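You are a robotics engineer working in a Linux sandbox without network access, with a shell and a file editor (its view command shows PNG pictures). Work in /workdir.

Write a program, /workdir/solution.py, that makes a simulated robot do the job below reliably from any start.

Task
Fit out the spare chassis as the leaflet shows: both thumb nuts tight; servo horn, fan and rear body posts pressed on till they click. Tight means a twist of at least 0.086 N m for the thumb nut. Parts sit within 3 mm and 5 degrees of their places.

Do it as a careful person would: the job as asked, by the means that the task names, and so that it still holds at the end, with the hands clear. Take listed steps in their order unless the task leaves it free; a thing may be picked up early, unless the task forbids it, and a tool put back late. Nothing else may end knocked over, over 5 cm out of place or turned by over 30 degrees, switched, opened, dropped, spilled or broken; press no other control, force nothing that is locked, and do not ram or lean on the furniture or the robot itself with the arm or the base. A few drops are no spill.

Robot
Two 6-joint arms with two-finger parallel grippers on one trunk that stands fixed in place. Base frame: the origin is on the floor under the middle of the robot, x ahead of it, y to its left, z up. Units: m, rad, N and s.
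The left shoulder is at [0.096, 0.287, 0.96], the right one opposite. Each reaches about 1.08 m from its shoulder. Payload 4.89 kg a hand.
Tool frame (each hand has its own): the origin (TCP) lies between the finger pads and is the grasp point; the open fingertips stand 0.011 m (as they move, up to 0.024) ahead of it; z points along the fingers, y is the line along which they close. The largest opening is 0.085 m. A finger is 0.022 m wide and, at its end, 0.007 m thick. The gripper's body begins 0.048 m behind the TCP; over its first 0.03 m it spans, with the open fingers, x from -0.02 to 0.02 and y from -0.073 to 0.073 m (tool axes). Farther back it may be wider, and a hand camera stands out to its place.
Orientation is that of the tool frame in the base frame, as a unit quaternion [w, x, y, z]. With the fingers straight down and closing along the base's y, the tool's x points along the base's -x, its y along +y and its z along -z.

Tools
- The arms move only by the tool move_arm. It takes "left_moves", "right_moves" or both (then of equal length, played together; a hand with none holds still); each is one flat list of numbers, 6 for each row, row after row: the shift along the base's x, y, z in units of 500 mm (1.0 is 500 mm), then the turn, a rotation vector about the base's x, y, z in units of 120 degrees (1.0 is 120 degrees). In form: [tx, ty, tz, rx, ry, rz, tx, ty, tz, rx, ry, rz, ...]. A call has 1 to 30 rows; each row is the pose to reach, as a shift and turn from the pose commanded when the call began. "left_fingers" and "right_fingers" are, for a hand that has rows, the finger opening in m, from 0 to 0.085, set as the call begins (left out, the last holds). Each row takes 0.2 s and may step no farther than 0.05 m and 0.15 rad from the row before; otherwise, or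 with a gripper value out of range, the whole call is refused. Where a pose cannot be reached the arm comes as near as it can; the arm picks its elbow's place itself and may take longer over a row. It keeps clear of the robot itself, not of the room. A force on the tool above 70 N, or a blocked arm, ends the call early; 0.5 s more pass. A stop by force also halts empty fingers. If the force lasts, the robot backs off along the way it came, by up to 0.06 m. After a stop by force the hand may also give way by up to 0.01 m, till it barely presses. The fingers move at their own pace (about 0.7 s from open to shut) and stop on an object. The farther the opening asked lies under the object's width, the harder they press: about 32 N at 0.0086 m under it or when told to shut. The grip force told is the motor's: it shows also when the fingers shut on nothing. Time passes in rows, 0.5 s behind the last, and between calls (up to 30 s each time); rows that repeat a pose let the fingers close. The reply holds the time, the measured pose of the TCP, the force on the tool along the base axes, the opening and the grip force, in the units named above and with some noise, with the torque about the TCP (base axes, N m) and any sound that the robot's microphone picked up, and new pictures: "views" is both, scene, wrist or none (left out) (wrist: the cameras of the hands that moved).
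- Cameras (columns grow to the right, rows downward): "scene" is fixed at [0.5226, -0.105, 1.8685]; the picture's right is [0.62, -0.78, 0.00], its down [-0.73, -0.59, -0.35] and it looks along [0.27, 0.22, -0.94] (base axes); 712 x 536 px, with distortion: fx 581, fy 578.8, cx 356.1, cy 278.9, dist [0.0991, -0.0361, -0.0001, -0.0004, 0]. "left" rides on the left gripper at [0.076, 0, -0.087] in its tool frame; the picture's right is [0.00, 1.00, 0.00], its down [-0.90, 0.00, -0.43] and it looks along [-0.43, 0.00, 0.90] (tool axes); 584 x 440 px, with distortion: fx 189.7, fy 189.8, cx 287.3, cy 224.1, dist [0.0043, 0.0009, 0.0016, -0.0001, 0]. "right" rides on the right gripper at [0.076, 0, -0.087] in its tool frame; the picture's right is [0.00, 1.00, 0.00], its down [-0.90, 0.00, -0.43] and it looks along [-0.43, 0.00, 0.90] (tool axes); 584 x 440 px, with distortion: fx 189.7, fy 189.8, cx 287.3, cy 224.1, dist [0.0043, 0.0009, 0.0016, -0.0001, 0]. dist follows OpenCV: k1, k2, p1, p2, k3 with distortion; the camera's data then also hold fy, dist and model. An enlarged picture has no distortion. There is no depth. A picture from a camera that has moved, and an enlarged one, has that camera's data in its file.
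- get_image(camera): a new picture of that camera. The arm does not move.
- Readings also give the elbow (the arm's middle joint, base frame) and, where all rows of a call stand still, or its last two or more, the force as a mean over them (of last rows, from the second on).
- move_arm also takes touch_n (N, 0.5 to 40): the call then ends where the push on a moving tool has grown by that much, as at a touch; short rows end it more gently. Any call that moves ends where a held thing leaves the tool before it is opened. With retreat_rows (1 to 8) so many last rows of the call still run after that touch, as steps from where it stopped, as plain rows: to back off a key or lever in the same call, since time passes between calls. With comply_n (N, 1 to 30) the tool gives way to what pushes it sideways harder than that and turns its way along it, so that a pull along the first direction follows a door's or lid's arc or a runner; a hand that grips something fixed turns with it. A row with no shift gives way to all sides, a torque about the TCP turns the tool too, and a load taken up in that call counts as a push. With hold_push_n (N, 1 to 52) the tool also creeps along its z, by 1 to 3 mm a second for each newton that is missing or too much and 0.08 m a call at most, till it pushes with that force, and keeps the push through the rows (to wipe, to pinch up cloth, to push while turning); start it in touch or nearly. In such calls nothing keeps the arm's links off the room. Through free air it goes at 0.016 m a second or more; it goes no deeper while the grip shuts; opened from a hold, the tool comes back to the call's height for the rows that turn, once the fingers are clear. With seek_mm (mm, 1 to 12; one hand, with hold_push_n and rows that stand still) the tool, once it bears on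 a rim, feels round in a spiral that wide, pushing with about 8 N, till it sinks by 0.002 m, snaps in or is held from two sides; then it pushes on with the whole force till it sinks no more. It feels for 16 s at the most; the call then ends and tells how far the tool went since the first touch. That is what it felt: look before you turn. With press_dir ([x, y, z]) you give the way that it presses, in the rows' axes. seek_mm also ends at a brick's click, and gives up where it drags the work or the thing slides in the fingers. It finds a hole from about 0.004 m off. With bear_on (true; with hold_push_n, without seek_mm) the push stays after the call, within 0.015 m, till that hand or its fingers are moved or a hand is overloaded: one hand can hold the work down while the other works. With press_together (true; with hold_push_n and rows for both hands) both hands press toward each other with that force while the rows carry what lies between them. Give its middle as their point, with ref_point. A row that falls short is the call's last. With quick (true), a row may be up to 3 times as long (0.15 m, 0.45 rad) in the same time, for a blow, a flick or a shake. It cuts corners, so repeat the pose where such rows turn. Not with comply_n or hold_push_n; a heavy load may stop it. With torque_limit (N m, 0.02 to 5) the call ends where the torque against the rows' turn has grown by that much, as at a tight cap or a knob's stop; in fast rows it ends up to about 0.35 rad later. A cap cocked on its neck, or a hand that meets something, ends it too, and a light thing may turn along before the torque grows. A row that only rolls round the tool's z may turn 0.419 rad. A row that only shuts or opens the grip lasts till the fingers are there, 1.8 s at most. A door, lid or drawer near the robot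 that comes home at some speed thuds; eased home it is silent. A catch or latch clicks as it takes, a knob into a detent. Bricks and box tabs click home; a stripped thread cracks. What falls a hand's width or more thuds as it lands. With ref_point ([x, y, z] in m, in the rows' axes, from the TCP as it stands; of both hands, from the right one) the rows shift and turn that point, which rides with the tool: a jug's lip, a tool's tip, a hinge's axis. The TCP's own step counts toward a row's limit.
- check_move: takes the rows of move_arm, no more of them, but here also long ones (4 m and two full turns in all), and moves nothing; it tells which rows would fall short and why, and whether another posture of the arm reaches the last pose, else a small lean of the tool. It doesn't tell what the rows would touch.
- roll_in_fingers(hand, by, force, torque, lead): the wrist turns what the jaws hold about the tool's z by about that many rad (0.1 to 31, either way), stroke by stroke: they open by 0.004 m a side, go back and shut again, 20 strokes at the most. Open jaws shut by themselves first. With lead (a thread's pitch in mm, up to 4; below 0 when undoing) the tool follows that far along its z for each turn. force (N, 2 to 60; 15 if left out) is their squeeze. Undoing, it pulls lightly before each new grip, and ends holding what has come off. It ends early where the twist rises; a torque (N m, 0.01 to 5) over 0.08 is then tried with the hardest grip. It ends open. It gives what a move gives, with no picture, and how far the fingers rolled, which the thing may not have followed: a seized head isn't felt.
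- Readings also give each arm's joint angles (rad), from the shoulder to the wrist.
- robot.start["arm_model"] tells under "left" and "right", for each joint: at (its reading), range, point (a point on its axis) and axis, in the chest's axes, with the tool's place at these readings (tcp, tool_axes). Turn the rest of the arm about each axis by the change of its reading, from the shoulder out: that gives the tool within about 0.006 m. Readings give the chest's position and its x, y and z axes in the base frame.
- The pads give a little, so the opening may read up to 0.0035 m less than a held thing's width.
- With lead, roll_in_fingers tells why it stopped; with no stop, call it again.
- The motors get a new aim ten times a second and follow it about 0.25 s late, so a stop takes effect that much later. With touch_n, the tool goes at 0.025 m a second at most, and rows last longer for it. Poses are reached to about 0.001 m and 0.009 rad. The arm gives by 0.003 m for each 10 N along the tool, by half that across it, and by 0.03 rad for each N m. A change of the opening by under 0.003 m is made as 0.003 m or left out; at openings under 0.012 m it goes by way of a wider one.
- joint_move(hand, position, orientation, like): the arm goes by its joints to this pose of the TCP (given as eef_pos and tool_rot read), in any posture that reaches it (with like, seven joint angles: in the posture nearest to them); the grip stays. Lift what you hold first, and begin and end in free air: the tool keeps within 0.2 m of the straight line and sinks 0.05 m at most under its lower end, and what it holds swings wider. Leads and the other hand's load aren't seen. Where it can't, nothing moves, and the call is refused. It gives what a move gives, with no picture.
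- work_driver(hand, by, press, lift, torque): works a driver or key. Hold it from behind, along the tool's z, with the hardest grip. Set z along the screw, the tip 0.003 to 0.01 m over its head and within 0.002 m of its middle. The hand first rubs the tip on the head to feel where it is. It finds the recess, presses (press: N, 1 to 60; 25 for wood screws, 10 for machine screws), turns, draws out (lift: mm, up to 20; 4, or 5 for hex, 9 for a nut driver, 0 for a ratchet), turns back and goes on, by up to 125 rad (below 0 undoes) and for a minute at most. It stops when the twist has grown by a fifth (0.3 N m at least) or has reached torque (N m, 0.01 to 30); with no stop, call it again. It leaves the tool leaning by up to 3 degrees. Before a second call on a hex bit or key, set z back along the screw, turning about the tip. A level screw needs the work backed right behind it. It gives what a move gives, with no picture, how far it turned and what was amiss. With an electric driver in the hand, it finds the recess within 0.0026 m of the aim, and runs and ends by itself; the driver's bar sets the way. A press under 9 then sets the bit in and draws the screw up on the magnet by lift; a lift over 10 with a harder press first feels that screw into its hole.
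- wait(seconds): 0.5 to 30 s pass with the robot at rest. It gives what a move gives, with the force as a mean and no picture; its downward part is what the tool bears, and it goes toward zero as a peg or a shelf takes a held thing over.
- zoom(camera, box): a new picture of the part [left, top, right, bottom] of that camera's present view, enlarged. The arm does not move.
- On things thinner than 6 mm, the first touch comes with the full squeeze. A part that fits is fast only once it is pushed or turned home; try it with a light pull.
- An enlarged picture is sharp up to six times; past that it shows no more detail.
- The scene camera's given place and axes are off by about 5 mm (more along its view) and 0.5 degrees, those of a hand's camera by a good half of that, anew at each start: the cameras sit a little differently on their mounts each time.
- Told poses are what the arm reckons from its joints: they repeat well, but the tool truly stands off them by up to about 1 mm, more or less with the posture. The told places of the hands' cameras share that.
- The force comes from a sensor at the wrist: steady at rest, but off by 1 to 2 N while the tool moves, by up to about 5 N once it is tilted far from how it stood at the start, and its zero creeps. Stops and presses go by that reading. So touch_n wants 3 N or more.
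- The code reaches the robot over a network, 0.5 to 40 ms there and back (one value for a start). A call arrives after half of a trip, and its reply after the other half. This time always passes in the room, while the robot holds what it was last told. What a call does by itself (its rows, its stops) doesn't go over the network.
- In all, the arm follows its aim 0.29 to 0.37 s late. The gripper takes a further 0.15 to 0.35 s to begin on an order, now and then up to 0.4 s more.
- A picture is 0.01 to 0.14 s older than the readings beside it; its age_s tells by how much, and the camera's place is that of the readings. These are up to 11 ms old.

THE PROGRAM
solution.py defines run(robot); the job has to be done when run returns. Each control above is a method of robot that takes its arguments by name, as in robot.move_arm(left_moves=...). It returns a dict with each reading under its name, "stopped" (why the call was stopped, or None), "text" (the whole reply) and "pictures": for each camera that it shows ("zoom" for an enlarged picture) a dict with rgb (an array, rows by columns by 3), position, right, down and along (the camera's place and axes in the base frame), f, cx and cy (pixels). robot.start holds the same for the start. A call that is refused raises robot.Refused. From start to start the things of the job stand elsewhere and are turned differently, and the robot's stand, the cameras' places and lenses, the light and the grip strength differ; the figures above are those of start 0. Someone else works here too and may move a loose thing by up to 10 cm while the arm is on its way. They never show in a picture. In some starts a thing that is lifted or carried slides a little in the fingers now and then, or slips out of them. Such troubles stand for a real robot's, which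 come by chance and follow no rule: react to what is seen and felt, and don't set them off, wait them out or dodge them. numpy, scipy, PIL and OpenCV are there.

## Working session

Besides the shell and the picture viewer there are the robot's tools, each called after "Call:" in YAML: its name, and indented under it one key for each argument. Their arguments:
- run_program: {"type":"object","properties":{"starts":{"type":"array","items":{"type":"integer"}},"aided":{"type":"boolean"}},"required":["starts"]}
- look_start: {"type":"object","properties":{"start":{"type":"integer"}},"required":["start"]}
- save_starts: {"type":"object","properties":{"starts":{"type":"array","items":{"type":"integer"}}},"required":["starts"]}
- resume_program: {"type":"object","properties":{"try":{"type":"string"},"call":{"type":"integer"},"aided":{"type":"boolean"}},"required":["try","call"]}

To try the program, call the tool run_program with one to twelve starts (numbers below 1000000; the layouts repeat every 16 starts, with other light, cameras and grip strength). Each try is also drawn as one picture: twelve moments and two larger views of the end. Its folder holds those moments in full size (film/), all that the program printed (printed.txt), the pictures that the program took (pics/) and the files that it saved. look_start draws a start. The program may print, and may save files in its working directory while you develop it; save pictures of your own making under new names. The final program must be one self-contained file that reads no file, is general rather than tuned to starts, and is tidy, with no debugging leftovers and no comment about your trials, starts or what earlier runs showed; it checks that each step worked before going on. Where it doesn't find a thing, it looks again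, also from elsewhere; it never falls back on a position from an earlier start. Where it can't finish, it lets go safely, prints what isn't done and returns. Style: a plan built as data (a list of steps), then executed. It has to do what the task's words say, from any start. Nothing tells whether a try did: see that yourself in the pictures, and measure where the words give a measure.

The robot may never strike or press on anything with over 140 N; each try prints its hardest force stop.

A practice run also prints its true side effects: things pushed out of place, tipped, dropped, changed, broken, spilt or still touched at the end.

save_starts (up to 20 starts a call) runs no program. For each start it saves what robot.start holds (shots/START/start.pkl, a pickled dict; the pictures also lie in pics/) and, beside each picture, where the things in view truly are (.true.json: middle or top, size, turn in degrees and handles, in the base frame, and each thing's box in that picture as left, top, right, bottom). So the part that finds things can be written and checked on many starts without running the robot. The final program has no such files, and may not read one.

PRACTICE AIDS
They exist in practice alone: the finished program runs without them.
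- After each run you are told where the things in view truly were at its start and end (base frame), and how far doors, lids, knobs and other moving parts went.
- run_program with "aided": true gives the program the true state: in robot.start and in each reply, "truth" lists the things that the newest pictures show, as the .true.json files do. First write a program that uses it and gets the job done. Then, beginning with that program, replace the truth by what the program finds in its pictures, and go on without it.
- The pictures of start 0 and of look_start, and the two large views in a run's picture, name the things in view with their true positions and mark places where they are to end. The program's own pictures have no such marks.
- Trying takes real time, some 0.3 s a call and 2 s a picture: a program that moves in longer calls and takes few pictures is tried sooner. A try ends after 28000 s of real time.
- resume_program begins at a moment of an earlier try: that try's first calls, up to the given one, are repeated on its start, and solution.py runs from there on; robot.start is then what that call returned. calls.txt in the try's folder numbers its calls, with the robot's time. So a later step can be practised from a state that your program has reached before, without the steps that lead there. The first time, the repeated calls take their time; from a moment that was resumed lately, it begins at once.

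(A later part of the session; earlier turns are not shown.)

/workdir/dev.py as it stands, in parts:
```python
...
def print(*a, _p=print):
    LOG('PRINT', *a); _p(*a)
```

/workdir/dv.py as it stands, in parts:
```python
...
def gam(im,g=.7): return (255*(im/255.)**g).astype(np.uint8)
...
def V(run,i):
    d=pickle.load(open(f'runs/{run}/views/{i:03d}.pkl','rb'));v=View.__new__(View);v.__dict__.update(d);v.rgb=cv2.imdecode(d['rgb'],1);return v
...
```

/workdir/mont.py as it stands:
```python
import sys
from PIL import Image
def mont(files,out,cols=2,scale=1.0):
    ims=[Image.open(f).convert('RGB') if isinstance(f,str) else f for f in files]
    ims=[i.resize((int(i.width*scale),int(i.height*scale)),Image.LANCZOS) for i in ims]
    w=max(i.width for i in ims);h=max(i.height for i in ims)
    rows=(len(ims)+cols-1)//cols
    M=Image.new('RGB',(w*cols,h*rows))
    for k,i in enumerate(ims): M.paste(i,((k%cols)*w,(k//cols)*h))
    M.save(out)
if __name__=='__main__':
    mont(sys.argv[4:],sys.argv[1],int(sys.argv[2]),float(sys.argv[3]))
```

Call:
run_program:
  starts: [101,105,106,107,108,109,110,111,112,113,114,115]
  aided: true

```text
start 101: the program ran to its end; ended at 1407 s after 905 calls; force stops 0; side effects: none; picture: runs/040_start101/film.png
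truly, at the start (base frame, m): spare chassis middle [0.788, 0.293, 0.776], turned -91.0 degrees; saddle pack middle [0.803, -0.118, 0.751], turned -135.0 degrees; saddle pack middle [0.788, -0.229, 0.751], turned -10.0 degrees; battery strap middle [0.842, 0.066, 0.746], turned -174.0 degrees; steering servo middle [0.783, 0.642, 0.76], turned -110.0 degrees; radio receiver middle [0.977, 0.48, 0.748], turned -144.0 degrees; speed control middle [1.002, -0.006, 0.75], turned 59.0 degrees; foam bumper middle [0.986, 0.594, 0.751], turned -141.0 degrees; bumper plate middle [0.959, 0.342, 0.746], turned -169.0 degrees; thumb nut middle [0.759, -0.005, 0.751], turned -87.0 degrees; body post middle [0.842, -0.02, 0.779], turned -90.0 degrees; thumb nut middle [0.811, 0.008, 0.751], turned -91.0 degrees; body post middle [0.886, -0.02, 0.779], turned -90.0 degrees; servo horn middle [0.745, 0.51, 0.761], turned -90.0 degrees; cooling fan middle [0.953, 0.197, 0.746], turned -177.0 degrees
truly, at the end (base frame, m): spare chassis middle [0.787, 0.292, 0.776], turned -91.0 degrees; saddle pack middle [0.74, 0.313, 0.754], turned -91.0 degrees; saddle pack middle [0.739, 0.24, 0.754], turned 89.0 degrees; battery strap middle [0.739, 0.277, 0.771], turned -92.0 degrees; steering servo middle [0.833, 0.342, 0.763], turned -91.0 degrees; radio receiver middle [0.831, 0.291, 0.751], turned -91.0 degrees; speed control middle [0.831, 0.243, 0.753], turned 89.0 degrees; foam bumper middle [0.79, 0.454, 0.754], turned -91.0 degrees; bumper plate middle [0.79, 0.45, 0.771], turned 179.0 degrees; thumb nut middle [0.738, 0.196, 0.774], turned -74.0 degrees; body post middle [0.756, 0.119, 0.805], turned -85.0 degrees; thumb nut middle [0.741, 0.358, 0.774], turned -171.0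 degrees; body post middle [0.81, 0.118, 0.805], turned -80.0 degrees; servo horn middle [0.825, 0.352, 0.785], turned -91.0 degrees; cooling fan middle [0.831, 0.243, 0.767], turned 179.0 degrees
At the steering servo: the chassis is not where it was.
At the front battery pack: the battery pack is no longer where it was.
 **horn -1,1,-2 y0 T0
failed [] real 2351 cpu 217 robot 1407 calls 904

start 105: the program ran to its end; ended at 1458 s after 852 calls; force stops 0; side effects: none; picture: runs/040_start105/film.png
truly, at the start (base frame, m): spare chassis middle [0.811, 0.178, 0.776], turned -92.0 degrees; saddle pack middle [0.82, -0.293, 0.751], turned -58.0 degrees; saddle pack middle [1.046, -0.15, 0.751], turned -47.0 degrees; battery strap middle [0.791, -0.04, 0.748], turned 167.0 degrees; steering servo middle [0.675, 0.503, 0.76], turned 62.0 degrees; radio receiver middle [0.968, 0.159, 0.748], turned -95.0 degrees; speed control middle [0.954, 0.261, 0.75], turned 154.0 degrees; foam bumper middle [0.971, 0.496, 0.751], turned -95.0 degrees; bumper plate middle [0.951, 0.368, 0.746], turned -108.0 degrees; thumb nut middle [0.754, -0.12, 0.76], turned -90.0 degrees; body post middle [0.842, -0.12, 0.779], turned -90.0 degrees; thumb nut middle [0.798, -0.12, 0.76], turned -90.0 degrees; body post middle [0.886, -0.12, 0.779], turned -90.0 degrees; servo horn middle [0.745, 0.41, 0.761], turned -90.0 degrees; cooling fan middle [0.961, 0.027, 0.746], turned 134.0 degrees
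truly, at the end (base frame, m): spare chassis middle [0.811, 0.178, 0.776], turned -92.0 degrees; saddle pack middle [0.765, 0.199, 0.754], turned 88.0 degrees; saddle pack middle [0.763, 0.127, 0.754], turned -92.0 degrees; battery strap middle [0.763, 0.163, 0.771], turned 88.0 degrees; steering servo middle [0.858, 0.227, 0.763], turned -92.0 degrees; radio receiver middle [0.856, 0.176, 0.751], turned 88.0 degrees; speed control middle [0.854, 0.128, 0.753], turned 88.0 degrees; foam bumper middle [0.816, 0.34, 0.754], turned -92.0 degrees; bumper plate middle [0.816, 0.335, 0.771], turned 179.0 degrees; thumb nut middle [0.766, 0.244, 0.774], turned -177.0 degrees; body post middle [0.779, 0.004, 0.805], turned -77.0 degrees; thumb nut middle [0.762, 0.082, 0.774], turned -47.0 degrees; body post middle [0.833, 0.003, 0.805], turned -96.0 degrees; servo horn middle [0.849, 0.237, 0.785], turned -92.0 degrees; cooling fan middle [0.854, 0.128, 0.767], turned 88.0 degrees
all in place
failed [] real 2454 cpu 343 robot 1458 calls 851

start 106: the program ran to its end; ended at 1311 s after 816 calls; force stops 0; side effects: none; picture: runs/040_start106/film.png
truly, at the start (base frame, m): spare chassis middle [0.713, 0.144, 0.776], turned -86.0 degrees; saddle pack middle [0.742, -0.235, 0.751], turned -8.0 degrees; saddle pack middle [0.963, -0.045, 0.751], turned 88.0 degrees; battery strap middle [0.874, 0.062, 0.746], turned 79.0 degrees; steering servo middle [0.923, 0.537, 0.76], turned 45.0 degrees; radio receiver middle [0.657, 0.369, 0.748], turned -65.0 degrees; speed control middle [0.91, 0.23, 0.75], turned 141.0 degrees; foam bumper middle [1.037, 0.463, 0.751], turned -91.0 degrees; bumper plate middle [0.791, 0.509, 0.746], turned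 -61.0 degrees; thumb nut middle [0.754, -0.17, 0.76], turned -90.0 degrees; body post middle [0.842, -0.17, 0.779], turned -90.0 degrees; thumb nut middle [0.8, -0.147, 0.751], turned -89.0 degrees; body post middle [0.886, -0.17, 0.779], turned -90.0 degrees; servo horn middle [0.745, 0.36, 0.761], turned -90.0 degrees; cooling fan middle [0.958, 0.141, 0.746], turned -4.0 degrees
truly, at the end (base frame, m): spare chassis middle [0.71, 0.142, 0.776], turned -86.0 degrees; saddle pack middle [0.662, 0.158, 0.754], turned 94.0 degrees; saddle pack middle [0.667, 0.087, 0.754], turned 95.0 degrees; battery strap middle [0.664, 0.123, 0.771], turned 94.0 degrees; steering servo middle [0.751, 0.196, 0.763], turned -85.0 degrees; radio receiver middle [0.755, 0.145, 0.751], turned -86.0 degrees; speed control middle [0.758, 0.097, 0.753], turned 94.0 degrees; foam bumper middle [0.697, 0.304, 0.754], turned -85.0 degrees; bumper plate middle [0.697, 0.3, 0.771], turned 5.0 degrees; thumb nut middle [0.671, 0.042, 0.774], turned -46.0 degrees; body post middle [0.75, -0.029, 0.805], turned -73.0 degrees; thumb nut middle [0.658, 0.204, 0.774], turned 155.0 degrees; body post middle [0.696, -0.033, 0.805], turned -84.0 degrees; servo horn middle [0.742, 0.205, 0.785], turned -85.0 degrees; cooling fan middle [0.758, 0.097, 0.767], turned 5.0 degrees
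At the servo horn: the servo horn does not sit in its place.
all in place
failed [] real 2092 cpu 201 robot 1311 calls 815

start 107: the program ran to its end; ended at 1261 s after 790 calls; force stops 0; side effects: none; picture: runs/040_start107/film.png
truly, at the start (base frame, m): spare chassis middle [0.75, 0.102, 0.776], turned -95.0 degrees; saddle pack middle [0.687, -0.278, 0.751], turned -140.0 degrees; saddle pack middle [0.853, -0.31, 0.751], turned -178.0 degrees; battery strap middle [0.82, -0.131, 0.762], turned 0.0 degrees; steering servo middle [0.676, 0.591, 0.76], turned -14.0 degrees; radio receiver middle [0.918, 0.507, 0.748], turned 18.0 degrees; speed control middle [0.978, -0.12, 0.75], turned -43.0 degrees; foam bumper middle [0.736, 0.435, 0.751], turned 97.0 degrees; bumper plate middle [0.982, 0.387, 0.746], turned 15.0 degrees; thumb nut middle [0.754, -0.17, 0.76], turned -90.0 degrees; body post middle [0.842, -0.17, 0.779], turned -90.0 degrees; thumb nut middle [0.798, -0.17, 0.76], turned -90.0 degrees; body post middle [0.886, -0.17, 0.779], turned -90.0 degrees; servo horn middle [0.745, 0.36, 0.761], turned -90.0 degrees; cooling fan middle [0.899, -0.02, 0.746], turned 177.0 degrees
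truly, at the end (base frame, m): spare chassis middle [0.748, 0.101, 0.776], turned -95.0 degrees; saddle pack middle [0.697, 0.053, 0.754], turned -95.0 degrees; saddle pack middle [0.704, 0.125, 0.754], turned -95.0 degrees; battery strap middle [0.7, 0.09, 0.771], turned 85.0 degrees; steering servo middle [0.798, 0.148, 0.763], turned -95.0 degrees; radio receiver middle [0.793, 0.096, 0.751], turned -95.0 degrees; speed control middle [0.789, 0.049, 0.753], turned -95.0 degrees; foam bumper middle [0.763, 0.263, 0.754], turned -95.0 degrees; bumper plate middle [0.763, 0.259, 0.771], turned -5.0 degrees; thumb nut middle [0.693, 0.009, 0.774], turned -35.0 degrees; body post middle [0.759, -0.074, 0.805], turned -88.0 degrees; thumb nut middle [0.708, 0.17, 0.774], turned 113.0 degrees; body post middle [0.705, -0.069, 0.805], turned -75.0 degrees; servo horn middle [0.79, 0.158, 0.785], turned -96.0 degrees; cooling fan middle [0.789, 0.049, 0.767], turned -95.0 degrees
At the steering servo: the left arm did not arrive (stopped in row 4 (left hand): the held thing left the tool; the commanded pose is now the measured one).
 **horn -0,1,-2 y-1 T0
failed [] real 2053 cpu 199 robot 1261 calls 789

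start 108: the program ran to its end; ended at 1075 s after 681 calls; force stops 0; side effects: none; picture: runs/040_start108/film.png
truly, at the start (base frame, m): spare chassis middle [0.722, 0.028, 0.776], turned -72.0 degrees; saddle pack middle [0.663, -0.228, 0.751], turned -74.0 degrees; saddle pack middle [0.946, -0.416, 0.751], turned 37.0 degrees; battery strap middle [0.952, -0.095, 0.746], turned 77.0 degrees; steering servo middle [0.832, 0.382, 0.76], turned -172.0 degrees; radio receiver middle [0.974, 0.347, 0.748], turned -125.0 degrees; speed control middle [0.937, 0.218, 0.75], turned 146.0 degrees; foam bumper middle [0.935, 0.516, 0.751], turned 169.0 degrees; bumper plate middle [0.733, 0.444, 0.746], turned -94.0 degrees; thumb nut middle [0.749, -0.208, 0.751], turned -102.0 degrees; body post middle [0.842, -0.22, 0.779], turned -90.0 degrees; thumb nut middle [0.789, -0.202, 0.751], turned -88.0 degrees; body post middle [0.886, -0.22, 0.779], turned -90.0 degrees; servo horn middle [0.745, 0.31, 0.761], turned -90.0 degrees; cooling fan middle [0.846, -0.277, 0.746], turned 158.0 degrees
truly, at the end (base frame, m): spare chassis middle [0.721, 0.027, 0.776], turned -72.0 degrees; saddle pack middle [0.671, 0.031, 0.754], turned 108.0 degrees; saddle pack middle [0.693, -0.037, 0.754], turned 108.0 degrees; battery strap middle [0.681, -0.003, 0.771], turned 108.0 degrees; steering servo middle [0.748, 0.088, 0.763], turned -72.0 degrees; radio receiver middle [0.764, 0.04, 0.751], turned 109.0 degrees; speed control middle [0.779, -0.005, 0.753], turned 108.0 degrees; foam bumper middle [0.67, 0.182, 0.754], turned -72.0 degrees; bumper plate middle [0.671, 0.177, 0.771], turned -162.0 degrees; thumb nut middle [0.707, -0.079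, 0.774], turned -81.0 degrees; body post middle [0.75, -0.147, 0.805], turned -78.0 degrees; thumb nut middle [0.656, 0.074, 0.774], turned -137.0 degrees; body post middle [0.801, -0.13, 0.805], turned -80.0 degrees; servo horn middle [0.737, 0.095, 0.785], turned -72.0 degrees; cooling fan middle [0.779, -0.005, 0.767], turned 108.0 degrees
all in place
failed [] real 1773 cpu 150 robot 1075 calls 680

start 109: the program ran to its end; ended at 1365 s after 823 calls; force stops 0; side effects: none; picture: runs/040_start109/film.png
truly, at the start (base frame, m): spare chassis middle [0.711, 0.214, 0.776], turned -88.0 degrees; saddle pack middle [0.963, -0.246, 0.751], turned 53.0 degrees; saddle pack middle [0.872, 0.192, 0.751], turned -162.0 degrees; battery strap middle [0.735, -0.196, 0.746], turned -165.0 degrees; steering servo middle [0.7, 0.535, 0.76], turned -122.0 degrees; radio receiver middle [0.92, 0.448, 0.748], turned 141.0 degrees; speed control middle [0.994, 0.045, 0.75], turned 90.0 degrees; foam bumper middle [0.827, 0.611, 0.751], turned -121.0 degrees; bumper plate middle [0.975, 0.46, 0.746], turned 98.0 degrees; thumb nut middle [0.773, -0.08, 0.751], turned -93.0 degrees; body post middle [0.842, -0.07, 0.779], turned -90.0 degrees; thumb nut middle [0.798, -0.07, 0.76], turned -90.0 degrees; body post middle [0.886, -0.07, 0.779], turned -90.0 degrees; servo horn middle [0.745, 0.46, 0.761], turned -90.0 degrees; cooling fan middle [0.914, 0.112, 0.746], turned 153.0 degrees
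truly, at the end (base frame, m): spare chassis middle [0.708, 0.213, 0.776], turned -87.0 degrees; saddle pack middle [0.664, 0.158, 0.754], turned 93.0 degrees; saddle pack middle [0.66, 0.23, 0.754], turned 93.0 degrees; battery strap middle [0.662, 0.194, 0.771], turned -87.0 degrees; steering servo middle [0.751, 0.265, 0.763], turned -87.0 degrees; radio receiver middle [0.753, 0.214, 0.751], turned 93.0 degrees; speed control middle [0.756, 0.167, 0.753], turned -87.0 degrees; foam bumper middle [0.698, 0.375, 0.754], turned -87.0 degrees; bumper plate middle [0.7, 0.371, 0.771], turned 3.0 degrees; thumb nut middle [0.667, 0.114, 0.774], turned -153.0 degrees; body post middle [0.69, 0.038, 0.805], turned -71.0 degrees; thumb nut middle [0.658, 0.275, 0.774], turned 160.0 degrees; body post middle [0.744, 0.041, 0.805], turned -86.0 degrees; servo horn middle [0.741, 0.275, 0.785], turned -88.0 degrees; cooling fan middle [0.756, 0.167, 0.767], turned -177.0 degrees
At the steering servo: the left arm did not arrive (stopped in row 11 (left hand): the held thing left the tool; the commanded pose is now the measured one).
all in place
failed [] real 2273 cpu 276 robot 1365 calls 822

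start 110: the program ran to its end; ended at 1726 s after 1040 calls; force stops 0; side effects: none; picture: runs/040_start110/film.png
truly, at the start (base frame, m): spare chassis middle [0.817, 0.147, 0.776], turned -96.0 degrees; saddle pack middle [0.957, -0.217, 0.751], turned -131.0 degrees; saddle pack middle [0.646, -0.128, 0.751], turned 154.0 degrees; battery strap middle [0.82, -0.081, 0.762], turned 0.0 degrees; steering servo middle [0.645, 0.383, 0.76], turned -18.0 degrees; radio receiver middle [1.002, 0.516, 0.748], turned 179.0 degrees; speed control middle [0.999, -0.051, 0.75], turned -118.0 degrees; foam bumper middle [0.791, 0.539, 0.751], turned 168.0 degrees; bumper plate middle [0.655, 0.168, 0.746], turned 80.0 degrees; thumb nut middle [0.754, -0.12, 0.76], turned -90.0 degrees; body post middle [0.842, -0.12, 0.779], turned -90.0 degrees; thumb nut middle [0.798, -0.12, 0.76], turned -90.0 degrees; body post middle [0.886, -0.12, 0.779], turned -90.0 degrees; servo horn middle [0.745, 0.41, 0.761], turned -90.0 degrees; cooling fan middle [0.99, 0.062, 0.746], turned 8.0 degrees
truly, at the end (base frame, m): spare chassis middle [0.816, 0.147, 0.776], turned -96.0 degrees; saddle pack middle [0.772, 0.171, 0.754], turned -96.0 degrees; saddle pack middle [0.765, 0.1, 0.754], turned -96.0 degrees; battery strap middle [0.768, 0.136, 0.771], turned 84.0 degrees; steering servo middle [0.866, 0.192, 0.763], turned -96.0 degrees; radio receiver middle [0.861, 0.141, 0.751], turned 84.0 degrees; speed control middle [0.857, 0.093, 0.753], turned 84.0 degrees; foam bumper middle [0.832, 0.309, 0.754], turned -96.0 degrees; bumper plate middle [0.833, 0.304, 0.771], turned 174.0 degrees; thumb nut middle [0.777, 0.216, 0.774], turned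 15.0 degrees; body post middle [0.772, -0.024, 0.805], turned -80.0 degrees; thumb nut middle [0.76, 0.055, 0.774], turned -46.0 degrees; body post middle [0.826, -0.029, 0.805], turned -84.0 degrees; servo horn middle [0.858, 0.203, 0.785], turned -95.0 degrees; cooling fan middle [0.857, 0.093, 0.767], turned -6.0 degrees
At the front thumb nut: the nut does not take the thread this way up.
all in place
failed [] real 2619 cpu 242 robot 1726 calls 1039

start 111: the program ran to its end; ended at 3113 s after 1445 calls; force stops 0; side effects: none; picture: runs/040_start111/film.png
truly, at the start (base frame, m): spare chassis middle [0.791, 0.068, 0.776], turned -92.0 degrees; saddle pack middle [0.72, -0.43, 0.751], turned -25.0 degrees; saddle pack middle [0.954, -0.284, 0.751], turned 15.0 degrees; battery strap middle [0.82, -0.181, 0.762], turned 0.0 degrees; steering servo middle [0.806, 0.422, 0.76], turned -65.0 degrees; radio receiver middle [0.645, 0.248, 0.748], turned -178.0 degrees; speed control middle [1.0, 0.06, 0.75], turned -164.0 degrees; foam bumper middle [0.97, 0.283, 0.751], turned 0.0 degrees; bumper plate middle [0.961, 0.469, 0.746], turned 103.0 degrees; thumb nut middle [0.775, -0.225, 0.754], turned -102.0 degrees; body post middle [0.842, -0.22, 0.779], turned -90.0 degrees; thumb nut middle [0.81, -0.223, 0.755], turned -96.0 degrees; body post middle [0.886, -0.22, 0.779], turned -90.0 degrees; servo horn middle [0.745, 0.31, 0.761], turned -90.0 degrees; cooling fan middle [0.964, -0.042, 0.746], turned 164.0 degrees
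truly, at the end (base frame, m): spare chassis middle [0.791, 0.068, 0.776], turned -92.0 degrees; saddle pack middle [0.746, 0.089, 0.754], turned 88.0 degrees; saddle pack middle [0.743, 0.017, 0.754], turned 88.0 degrees; battery strap middle [0.8, -0.119, 0.782], turned 91.0 degrees; steering servo middle [0.838, 0.116, 0.763], turned -92.0 degrees; radio receiver middle [0.836, 0.065, 0.751], turned 88.0 degrees; speed control middle [0.835, 0.017, 0.753], turned 88.0 degrees; foam bumper middle [0.97, 0.283, 0.751], turned 0.0 degrees; bumper plate middle [0.961, 0.469, 0.746], turned 103.0 degrees; thumb nut middle [0.747, 0.134, 0.771], turned 83.0 degrees; body post middle [0.842, -0.22, 0.779], turned -90.0 degrees; thumb nut middle [0.81, -0.223, 0.755], turned -96.0 degrees; body post middle [0.886, -0.22, 0.779], turned -90.0 degrees; servo horn middle [0.829, 0.126, 0.785], turned -91.0 degrees; cooling fan middle [0.835, 0.017, 0.767], turned -2.0 degrees
At the fan: the left arm did not arrive (stopped in row 9 (left hand): the held thing left the tool; the commanded pose is now the measured one).
At the fan: the left arm did not arrive (stopped in row 16 (left hand): the held thing left the tool; the commanded pose is now the measured one).
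At the front battery pack: the right arm did not arrive (stopped in row 13 (right hand): the held thing left the tool; the commanded pose is now the measured one).
At the battery strap: there is no way to take the battery strap.
At the battery strap: there is no way to take the battery strap.
At the battery strap: there is no way to take the battery strap.
At the battery strap: there is no way to take the battery strap.
At the battery strap: there is no way to take the battery strap.
At the battery strap: there is no way to take the battery strap.
At the battery strap: there is no way to take the battery strap.
At the battery strap: there is no way to take the battery strap.
At the front thumb nut: the thumb nut does not sit in its place.
At the front thumb nut: the thumb nut does not sit in its place.
At the front thumb nut: the thumb nut does not sit in its place.
At the front thumb nut: the thumb nut does not sit in its place.
At the front thumb nut: the thumb nut does not sit in its place.
At the front thumb nut: the thumb nut does not sit in its place.
At the front thumb nut: the thumb nut does not sit in its place.
At the front thumb nut: the thumb nut does not sit in its place.
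 **horn 1,-0,-2 y1 T0; **strap 171,62,10 y3 T45; **nut 1,0,-3 y0 T180; **nut -162,0,-3 y0 T180; **bumper -58,171,-3 y92 T0; **plate -249,156,-25 y-75 T0; **post 112,34,-27 y0 T0; **post 112,88,-27 y0 T0
failed ['battery strap', 'front thumb nut'] real 4699 cpu 1369 robot 3113 calls 1444

start 112: the program ran to its end; ended at 1251 s after 783 calls; force stops 0; side effects: none; picture: runs/040_start112/film.png
truly, at the start (base frame, m): spare chassis middle [0.712, 0.206, 0.776], turned -76.0 degrees; saddle pack middle [0.904, -0.254, 0.751], turned 92.0 degrees; saddle pack middle [0.834, -0.181, 0.751], turned 89.0 degrees; battery strap middle [0.767, -0.035, 0.762], turned -1.0 degrees; steering servo middle [0.819, 0.563, 0.76], turned -142.0 degrees; radio receiver middle [0.899, 0.199, 0.748], turned -107.0 degrees; speed control middle [0.984, 0.419, 0.75], turned 82.0 degrees; foam bumper middle [1.033, 0.528, 0.751], turned -138.0 degrees; bumper plate middle [0.711, 0.556, 0.746], turned -98.0 degrees; thumb nut middle [0.754, -0.07, 0.76], turned -90.0 degrees; body post middle [0.842, -0.07, 0.779], turned -90.0 degrees; thumb nut middle [0.798, -0.07, 0.76], turned -90.0 degrees; body post middle [0.886, -0.07, 0.779], turned -90.0 degrees; servo horn middle [0.745, 0.46, 0.761], turned -90.0 degrees; cooling fan middle [0.896, -0.137, 0.746], turned 62.0 degrees
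truly, at the end (base frame, m): spare chassis middle [0.71, 0.204, 0.776], turned -75.0 degrees; saddle pack middle [0.66, 0.211, 0.754], turned -75.0 degrees; saddle pack middle [0.678, 0.142, 0.754], turned 105.0 degrees; battery strap middle [0.668, 0.177, 0.771], turned -76.0 degrees; steering servo middle [0.741, 0.264, 0.763], turned -75.0 degrees; radio receiver middle [0.754, 0.214, 0.751], turned 105.0 degrees; speed control middle [0.766, 0.168, 0.753], turned -75.0 degrees; foam bumper middle [0.669, 0.361, 0.754], turned -76.0 degrees; bumper plate middle [0.67, 0.357, 0.771], turned -166.0 degrees; thumb nut middle [0.689, 0.099, 0.774], turned -146.0 degrees; body post middle [0.727, 0.029, 0.805], turned -76.0 degrees; thumb nut middle [0.648, 0.255, 0.774], turned -166.0 degrees; body post middle [0.78, 0.042, 0.805], turned -86.0 degrees; servo horn middle [0.73, 0.271, 0.785], turned -76.0 degrees; cooling fan middle [0.766, 0.168, 0.767], turned 104.0 degrees
all in place
failed [] real 2158 cpu 226 robot 1251 calls 782

start 113: the program ran to its end; ended at 1122 s after 706 calls; force stops 0; side effects: none; picture: runs/040_start113/film.png
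truly, at the start (base frame, m): spare chassis middle [0.736, 0.267, 0.776], turned 104.0 degrees; saddle pack middle [0.949, 0.092, 0.751], turned 32.0 degrees; saddle pack middle [0.797, -0.157, 0.751], turned -15.0 degrees; battery strap middle [0.662, -0.054, 0.749], turned 44.0 degrees; steering servo middle [0.676, 0.579, 0.76], turned -140.0 degrees; radio receiver middle [0.958, 0.484, 0.748], turned -137.0 degrees; speed control middle [0.914, 0.327, 0.75], turned 127.0 degrees; foam bumper middle [0.856, 0.633, 0.751], turned -79.0 degrees; bumper plate middle [0.971, 0.541, 0.746], turned -172.0 degrees; thumb nut middle [0.756, -0.001, 0.751], turned -88.0 degrees; body post middle [0.842, -0.02, 0.779], turned -90.0 degrees; thumb nut middle [0.806, -0.001, 0.751], turned -72.0 degrees; body post middle [0.886, -0.02, 0.779], turned -90.0 degrees; servo horn middle [0.745, 0.51, 0.761], turned -90.0 degrees; cooling fan middle [0.969, 0.219, 0.746], turned -171.0 degrees
truly, at the end (base frame, m): spare chassis middle [0.734, 0.265, 0.776], turned 103.0 degrees; saddle pack middle [0.768, 0.326, 0.754], turned 103.0 degrees; saddle pack middle [0.784, 0.256, 0.754], turned -77.0 degrees; battery strap middle [0.776, 0.291, 0.771], turned -77.0 degrees; steering servo middle [0.702, 0.206, 0.763], turned 103.0 degrees; radio receiver middle [0.69, 0.256, 0.751], turned 103.0 degrees; speed control middle [0.68, 0.303, 0.753], turned 103.0 degrees; foam bumper middle [0.771, 0.106, 0.754], turned 103.0 degrees; bumper plate middle [0.77, 0.111, 0.771], turned -167.0 degrees; thumb nut middle [0.758, 0.37, 0.774], turned -26.0 degrees; body post middle [0.721, 0.44, 0.805], turned -54.0 degrees; thumb nut middle [0.794, 0.212, 0.774], turned 130.0 degrees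; body post middle [0.669, 0.428, 0.805], turned -49.0 degrees; servo horn middle [0.713, 0.199, 0.785], turned 103.0 degrees; cooling fan middle [0.68, 0.303, 0.767], turned 103.0 degrees
 **horn 1,-1,-2 y0 T0
failed [] real 1852 cpu 157 robot 1122 calls 705

start 114: the program ran to its end; ended at 1872 s after 473 calls; force stops 0; side effects: none; picture: runs/040_start114/film.png
truly, at the start (base frame, m): spare chassis middle [0.705, 0.163, 0.776], turned 90.0 degrees; saddle pack middle [0.766, -0.258, 0.751], turned 101.0 degrees; saddle pack middle [0.876, 0.071, 0.751], turned -90.0 degrees; battery strap middle [0.82, -0.081, 0.762], turned 0.0 degrees; steering servo middle [0.65, 0.502, 0.76], turned -133.0 degrees; radio receiver middle [0.948, -0.014, 0.748], turned 29.0 degrees; speed control middle [0.971, -0.081, 0.75], turned -8.0 degrees; foam bumper middle [0.86, 0.564, 0.751], turned -37.0 degrees; bumper plate middle [0.921, 0.347, 0.746], turned -66.0 degrees; thumb nut middle [0.767, -0.129, 0.751], turned -89.0 degrees; body post middle [0.842, -0.12, 0.779], turned -90.0 degrees; thumb nut middle [0.798, -0.12, 0.76], turned -90.0 degrees; body post middle [0.886, -0.12, 0.779], turned -90.0 degrees; servo horn middle [0.745, 0.41, 0.761], turned -90.0 degrees; cooling fan middle [0.974, -0.265, 0.746], turned -174.0 degrees
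truly, at the end (base frame, m): spare chassis middle [0.705, 0.163, 0.776], turned 90.0 degrees; saddle pack middle [0.766, -0.258, 0.751], turned 101.0 degrees; saddle pack middle [0.876, 0.071, 0.751], turned -90.0 degrees; battery strap middle [0.82, -0.081, 0.762], turned 0.0 degrees; steering servo middle [0.66, 0.19, 0.769], turned 113.0 degrees; radio receiver middle [0.948, -0.014, 0.748], turned 29.0 degrees; speed control middle [0.971, -0.081, 0.75], turned -8.0 degrees; foam bumper middle [0.86, 0.564, 0.751], turned -37.0 degrees; bumper plate middle [0.921, 0.347, 0.746], turned -66.0 degrees; thumb nut middle [0.767, -0.129, 0.751], turned -89.0 degrees; body post middle [0.842, -0.12, 0.779], turned -90.0 degrees; thumb nut middle [0.798, -0.12, 0.76], turned -90.0 degrees; body post middle [0.886, -0.12, 0.779], turned -90.0 degrees; servo horn middle [0.745, 0.41, 0.761], turned -90.0 degrees; cooling fan middle [0.974, -0.265, 0.746], turned -174.0 degrees
At the steering servo: the left arm did not arrive (stopped in row 21 (left hand): the held thing left the tool; the commanded pose is now the measured one).
At the steering servo: the steering servo was not found.
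At the steering servo: the steering servo was not found.
At the steering servo: the steering servo was not found.
At the steering servo: the steering servo was not found.
At the steering servo: the steering servo was not found.
At the steering servo: the steering servo was not found.
At the steering servo: the steering servo was not found.
~~~~~~~~~~~
ValueError: matmul: Input operand 0 does not have enough dimensions (has 0, gufunc core with signature (n?,k),(k,m?)->(n?,m?) requires 1)

failed ['steering servo'] real 3382 cpu 1406 robot 1872 calls 473

start 115: the program ran to its end; ended at 1178 s after 733 calls; force stops 0; side effects: none; picture: runs/040_start115/film.png
truly, at the start (base frame, m): spare chassis middle [0.824, 0.277, 0.776], turned -91.0 degrees; saddle pack middle [0.658, -0.106, 0.751], turned 100.0 degrees; saddle pack middle [0.643, 0.031, 0.751], turned 168.0 degrees; battery strap middle [0.909, 0.055, 0.746], turned -179.0 degrees; steering servo middle [0.634, 0.523, 0.76], turned -124.0 degrees; radio receiver middle [0.966, 0.361, 0.748], turned 7.0 degrees; speed control middle [0.659, 0.158, 0.75], turned -149.0 degrees; foam bumper middle [1.014, 0.527, 0.751], turned -174.0 degrees; bumper plate middle [0.794, 0.682, 0.746], turned 132.0 degrees; thumb nut middle [0.754, -0.02, 0.76], turned -90.0 degrees; body post middle [0.842, -0.02, 0.779], turned -90.0 degrees; thumb nut middle [0.839, 0.011, 0.751], turned -87.0 degrees; body post middle [0.886, -0.02, 0.779], turned -90.0 degrees; servo horn middle [0.745, 0.51, 0.761], turned -90.0 degrees; cooling fan middle [0.984, -0.035, 0.746], turned 136.0 degrees
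truly, at the end (base frame, m): spare chassis middle [0.822, 0.276, 0.776], turned -91.0 degrees; saddle pack middle [0.776, 0.297, 0.754], turned -91.0 degrees; saddle pack middle [0.774, 0.226, 0.754], turned 89.0 degrees; battery strap middle [0.775, 0.262, 0.771], turned 89.0 degrees; steering servo middle [0.868, 0.326, 0.763], turned -91.0 degrees; radio receiver middle [0.868, 0.275, 0.751], turned 89.0 degrees; speed control middle [0.867, 0.227, 0.753], turned 89.0 degrees; foam bumper middle [0.825, 0.439, 0.754], turned -91.0 degrees; bumper plate middle [0.825, 0.435, 0.771], turned 179.0 degrees; thumb nut middle [0.774, 0.18, 0.774], turned -140.0 degrees; body post middle [0.792, 0.103, 0.805], turned -79.0 degrees; thumb nut middle [0.777, 0.342, 0.774], turned -171.0 degrees; body post middle [0.846, 0.102, 0.805], turned -78.0 degrees; servo horn middle [0.86, 0.336, 0.785], turned -91.0 degrees; cooling fan middle [0.867, 0.227, 0.767], turned 89.0 degrees
 **horn -1,1,-2 y0 T0
failed [] real 1946 cpu 170 robot 1178 calls 732
```

```bash
cd /workdir; grep -n "PRINT\|matches steering\|= locate\|= inspect\|view " runs/040_start114/log.txt | awk '/PRINT/{n++} n>=1 && n<=1' | cut -c1-210 | head -60
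```

```text
130:PRINT At the steering servo: the left arm did not arrive (stopped in row 21 (left hand): the held thing left the tool; the commanded pose is now the measured one).
137:  view 23 zoom 4.7
139:  view 24 zoom 3.6
141:= locate steering servo  [658.  142.2 746.9] T0.3 y100.4  True -> 0.144 [695.2 166.  767.6] T25.2 y-153.9 [9s]
142:= inspect  steering servo [659.  113.7 742.7] T0.2 y90.5 -> 0.144 [11s]
144:  view 25 zoom 1.7
146:  view 26 zoom 1.6
147:  matches steering servo   [4s]
148:  matches steering servo tumbled  [37s]
149:> overview  0
152:  view 27 zoom 1.6
155:  view 28 zoom 1.6
157:  view 29 zoom 1.6
158:= overview  0 ->  
159:  matches steering servo   [4s]
160:  matches steering servo tumbled  [28s]
162:  view 30 zoom 1.7
164:  view 31 zoom 1.6
165:  matches steering servo  0.10 [710.1 321.  744.5] T0.0 y68.7 | 0.07 [697.2 297.  789.5] T0.0 y69.5 [3s]
166:  matches steering servo tumbled 0.11 [701.5 312.7 805.1] T137.5 y69.8 | 0.08 [694.1 296.4 793.6] T18.5 y-73.6 [26s]
168:  view 32 zoom 1.7
170:  view 33 zoom 1.9
171:  matches steering servo  0.09 [708.6  66.1 740. ] T0.0 y-92.2 | 0.07 [703.8  85.  756.5] T0.0 y-97.3 [5s]
172:  matches steering servo tumbled 0.21 [702.6  98.9 791.1] T138.0 y-125.5 | 0.20 [715.7  77.  756.5] T31.4 y-115.3 [32s]
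175:  view 34 zoom 5.3
177:  view 35 zoom 3.7
179:= locate steering servo  [702.6  98.9 791.1] T138.0 y-125.5  True -> 0.15 [710.3  81.9 738.9] T14.5 y87.3 [12s]
180:= inspect  steering servo [659.  113.7 742.7] T0.2 y90.5 -> 0.15 [13s]
183:  view 36 zoom 4.0
185:  view 37 zoom 5.4
187:= locate steering servo  [715.7  77.  756.5] T31.4 y-115.3  True -> 0.113 [710.9  68.3 753.3] T13.6 y160.2 [13s]
188:= inspect  steering servo [659.  113.7 742.7] T0.2 y90.5 -> 0.113 [15s]
189:> overview  0.09
192:  view 38 zoom 1.7
195:  view 39 zoom 1.7
197:  view 40 zoom 1.7
198:= overview  0.09 ->  
199:  matches steering servo   [3s]
200:  matches steering servo tumbled  [26s]
201:> overview  -0.09
204:  view 41 zoom 1.7
207:  view 42 zoom 1.7
209:  view 43 zoom 1.7
210:= overview  -0.09 ->  
211:  matches steering servo   [4s]
212:  matches steering servo tumbled  [25s]
```

```bash
cd /workdir && grep -n "PRINT At the front battery pack" runs/040_start111/log.txt; awk '/^> carry_out +battery strap/{p=1} p' runs/040_start111/log.txt | grep -v "^  #" | head -40 | cut -c1-200
```

```text
569:PRINT At the front battery pack: the right arm did not arrive (stopped in row 13 (right hand): the held thing left the tool; the commanded pose is now the measured one).
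> carry_out  battery strap
> mount  battery strap battery strap
> find  battery strap [743.9  55.7 766.1] T0.0 y-92.0
> inspect  battery strap [743.9  55.7 766.1] T0.0 y-92.0
  view 102 zoom 1.9
  view 103 zoom 2.1
  fit refit chassis share 0.70 d[-0.27 -1.34 -0.58] r[0.03 0.02 0.13] -> [790.1  52.8 739.5] T0.0 y-91.9
  fit refit wide stand share 0.84 d[-0.62 -0.85 -0.77] r[0.01 0.01 0.2 ] -> [ 819.6 -199.3  739.2] T0.0 y0.1
= locate battery strap  [ 818.8 -179.7  761. ] T0.0 y1.9  True -> 0.642 [ 802.6 -116.7  777. ] T21.7 y92.1 [13s]
= inspect  battery strap [743.9  55.7 766.1] T0.0 y-92.0 -> 0.642 [14s]
  view 104 zoom 1.8
  view 105 zoom 1.6
  matches battery strap  0.62 [ 811.9 -112.9  740. ] T0.0 y86.2 | 0.62 [ 809.3 -109.7  752. ] T0.0 y86.2 [4s]
> inspect  battery strap [743.9  55.7 766.1] T0.0 y-92.0
  view 106 zoom 2.5
  view 107 zoom 2.9
  fit refit chassis share 0.73 d[ 0.01 -0.25  0.02] r[ 0.03 -0.01 -0.05] -> [790.1  52.5 739.6] T0.1 y-91.9
  fit refit wide stand share 0.72 d[ 0.21 -0.56  0.86] r[-0.01  0.   -0.1 ] -> [ 819.8 -199.8  740. ] T0.0 y-0.0
= locate battery strap  [ 811.9 -112.9  740. ] T0.0 y86.2  True -> 0.667 [ 803.9 -116.6  776.8] T42.7 y91.1 [15s]
= inspect  battery strap [743.9  55.7 766.1] T0.0 y-92.0 -> 0.667 [16s]
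> inspect  battery strap [743.9  55.7 766.1] T0.0 y-92.0
  view 108 zoom 2.9
  view 109 zoom 2.5
  fit refit chassis share 0.74 d[-0.03  0.13 -0.16] r[-0.01  0.02  0.  ] -> [790.1  52.6 739.4] T0.1 y-91.9
  fit refit wide stand share 0.73 d[-0.09  0.14 -0.23] r[-0.    0.01  0.01] -> [ 819.7 -199.7  739.8] T0.0 y-0.0
= locate battery strap  [ 809.3 -109.7  752. ] T0.0 y86.2  True -> 0.54 [ 803.1 -115.   777.8] T23.9 y-90.3 [16s]
= inspect  battery strap [743.9  55.7 766.1] T0.0 y-92.0 -> 0.54 [17s]
> inspect  battery strap [743.9  55.7 766.1] T0.0 y-92.0
  view 110 zoom 2.5
  view 111 zoom 2.9
  fit refit chassis share 0.79 d[-0.12  0.07 -0.08] r[ 0.    0.02 -0.02] -> [789.9  52.7 739.3] T0.1 y-92.0
  fit refit wide stand share 0.73 d[-0.18  0.01 -0.3 ] r[ 0.    0.01 -0.07] -> [ 819.5 -199.7  739.5] T0.0 y-0.1
= locate battery strap  [ 805.8 -111.2  764. ] T0.0 y87.2  True -> 0.627 [ 803.6 -116.1  777. ] T47.6 y91.1 [15s]
= inspect  battery strap [743.9  55.7 766.1] T0.0 y-92.0 -> 0.627 [16s]
> overview  0
  view 112 zoom 1.6
  view 113 zoom 1.6
  view 114 zoom 1.6
= overview  0 ->  
  matches battery strap  0.40 [ 802.9 -113.8  770. ] T0.0 y90.0 | 0.40 [ 803.4 -109.7  767. ] T0.0 y90.0 [6s]
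```

```bash
cd /workdir && export OMP_NUM_THREADS=1 && python - <<'E'
from dv import *
mont([Image.fromarray(gam(V(r,i).rgb)) for r,i in (('040_start114',23),('040_start114',25),('040_start114',30),('040_start111',106),('040_start111',107),('040_start111',104))],'/tmp/m.png',3,.85)
print([t for t in V('040_start114',30).truth if 'servo' in t['name']])
E
grep -n "PRINT At the battery strap" runs/040_start111/log.txt | head -2; awk '/^> carry_out +battery strap/{p=1} p' runs/040_start111/log.txt | grep  "^= route\|^= inspect\|^= locate" | head -24 | cut -c1-200
```

```text
[{'name': 'steering servo', 'centre': [0.66, 0.19, 0.769], 'size': [0.054, 0.02, 0.041], 'yaw': 113.0, 'tilt': 0, 'foot_top_z': [0.749, 0.79]}, {'name': 'servo horn', 'centre': [0.745, 0.41, 0.761], 'size': [0.015, 0.032, 0.011], 'yaw': -90.0, 'tilt': 0, 'foot_top_z': [0.756, 0.767]}]
796:PRINT At the battery strap: there is no way to take the battery strap.
906:PRINT At the battery strap: there is no way to take the battery strap.
= locate battery strap  [ 818.8 -179.7  761. ] T0.0 y1.9  True -> 0.642 [ 802.6 -116.7  777. ] T21.7 y92.1 [13s]
= inspect  battery strap [743.9  55.7 766.1] T0.0 y-92.0 -> 0.642 [14s]
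= locate battery strap  [ 811.9 -112.9  740. ] T0.0 y86.2  True -> 0.667 [ 803.9 -116.6  776.8] T42.7 y91.1 [15s]
= inspect  battery strap [743.9  55.7 766.1] T0.0 y-92.0 -> 0.667 [16s]
= locate battery strap  [ 809.3 -109.7  752. ] T0.0 y86.2  True -> 0.54 [ 803.1 -115.   777.8] T23.9 y-90.3 [16s]
= inspect  battery strap [743.9  55.7 766.1] T0.0 y-92.0 -> 0.54 [17s]
= locate battery strap  [ 805.8 -111.2  764. ] T0.0 y87.2  True -> 0.627 [ 803.6 -116.1  777. ] T47.6 y91.1 [15s]
= inspect  battery strap [743.9  55.7 766.1] T0.0 y-92.0 -> 0.627 [16s]
= locate battery strap  [ 801.5 -106.1  779. ] T146.2 y90.0  True -> 0.661 [ 803.6 -116.6  776.9] T47.5 y91.1 [15s]
= inspect  battery strap [743.9  55.7 766.1] T0.0 y-92.0 -> 0.661 [16s]
= locate battery strap  [ 803.  -113.1  752.9] T31.6 y90.0  True -> 0.624 [ 803.8 -116.3  776.9] T48.4 y90.9 [14s]
= inspect  battery strap [743.9  55.7 766.1] T0.0 y-92.0 -> 0.624 [15s]
= locate battery strap  [ 802.9 -113.8  770. ] T0.0 y90.0  True -> 0.643 [ 804.  -115.6  776. ] T45.4 y91.0 [14s]
= inspect  battery strap [743.9  55.7 766.1] T0.0 y-92.0 -> 0.643 [15s]
= route   battery strap battery strap -> None False [3s]
= route   battery strap battery strap -> None False 
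= route   battery strap battery strap -> None False 
= locate battery strap  [ 803.9 -116.6  776.8] T42.7 y91.1  True -> 0.654 [ 804.  -115.5  775.7] T43.3 y91.1 [13s]
= inspect  battery strap [743.5  54.3 765.4] T0.1 y-92.0 -> 0.654 [14s]
= locate battery strap  [ 805.3 -107.7  773. ] T0.0 y85.3  True -> 0.687 [ 803.8 -115.6  776.3] T42.9 y91.1 [15s]
= inspect  battery strap [743.5  54.3 765.4] T0.1 y-92.0 -> 0.687 [16s]
= locate battery strap  [ 813.7 -112.9  740. ] T0.0 y86.2  True -> 0.582 [ 801.3 -115.   780.5] T26.7 y-88.1 [13s]
= inspect  battery strap [743.5  54.3 765.4] T0.1 y-92.0 -> 0.582 [14s]
= locate battery strap  [ 815.  -103.7  740. ] T0.0 y86.2  True -> 0.687 [ 803.8 -116.2  777.1] T42.6 y91.1 [14s]
```

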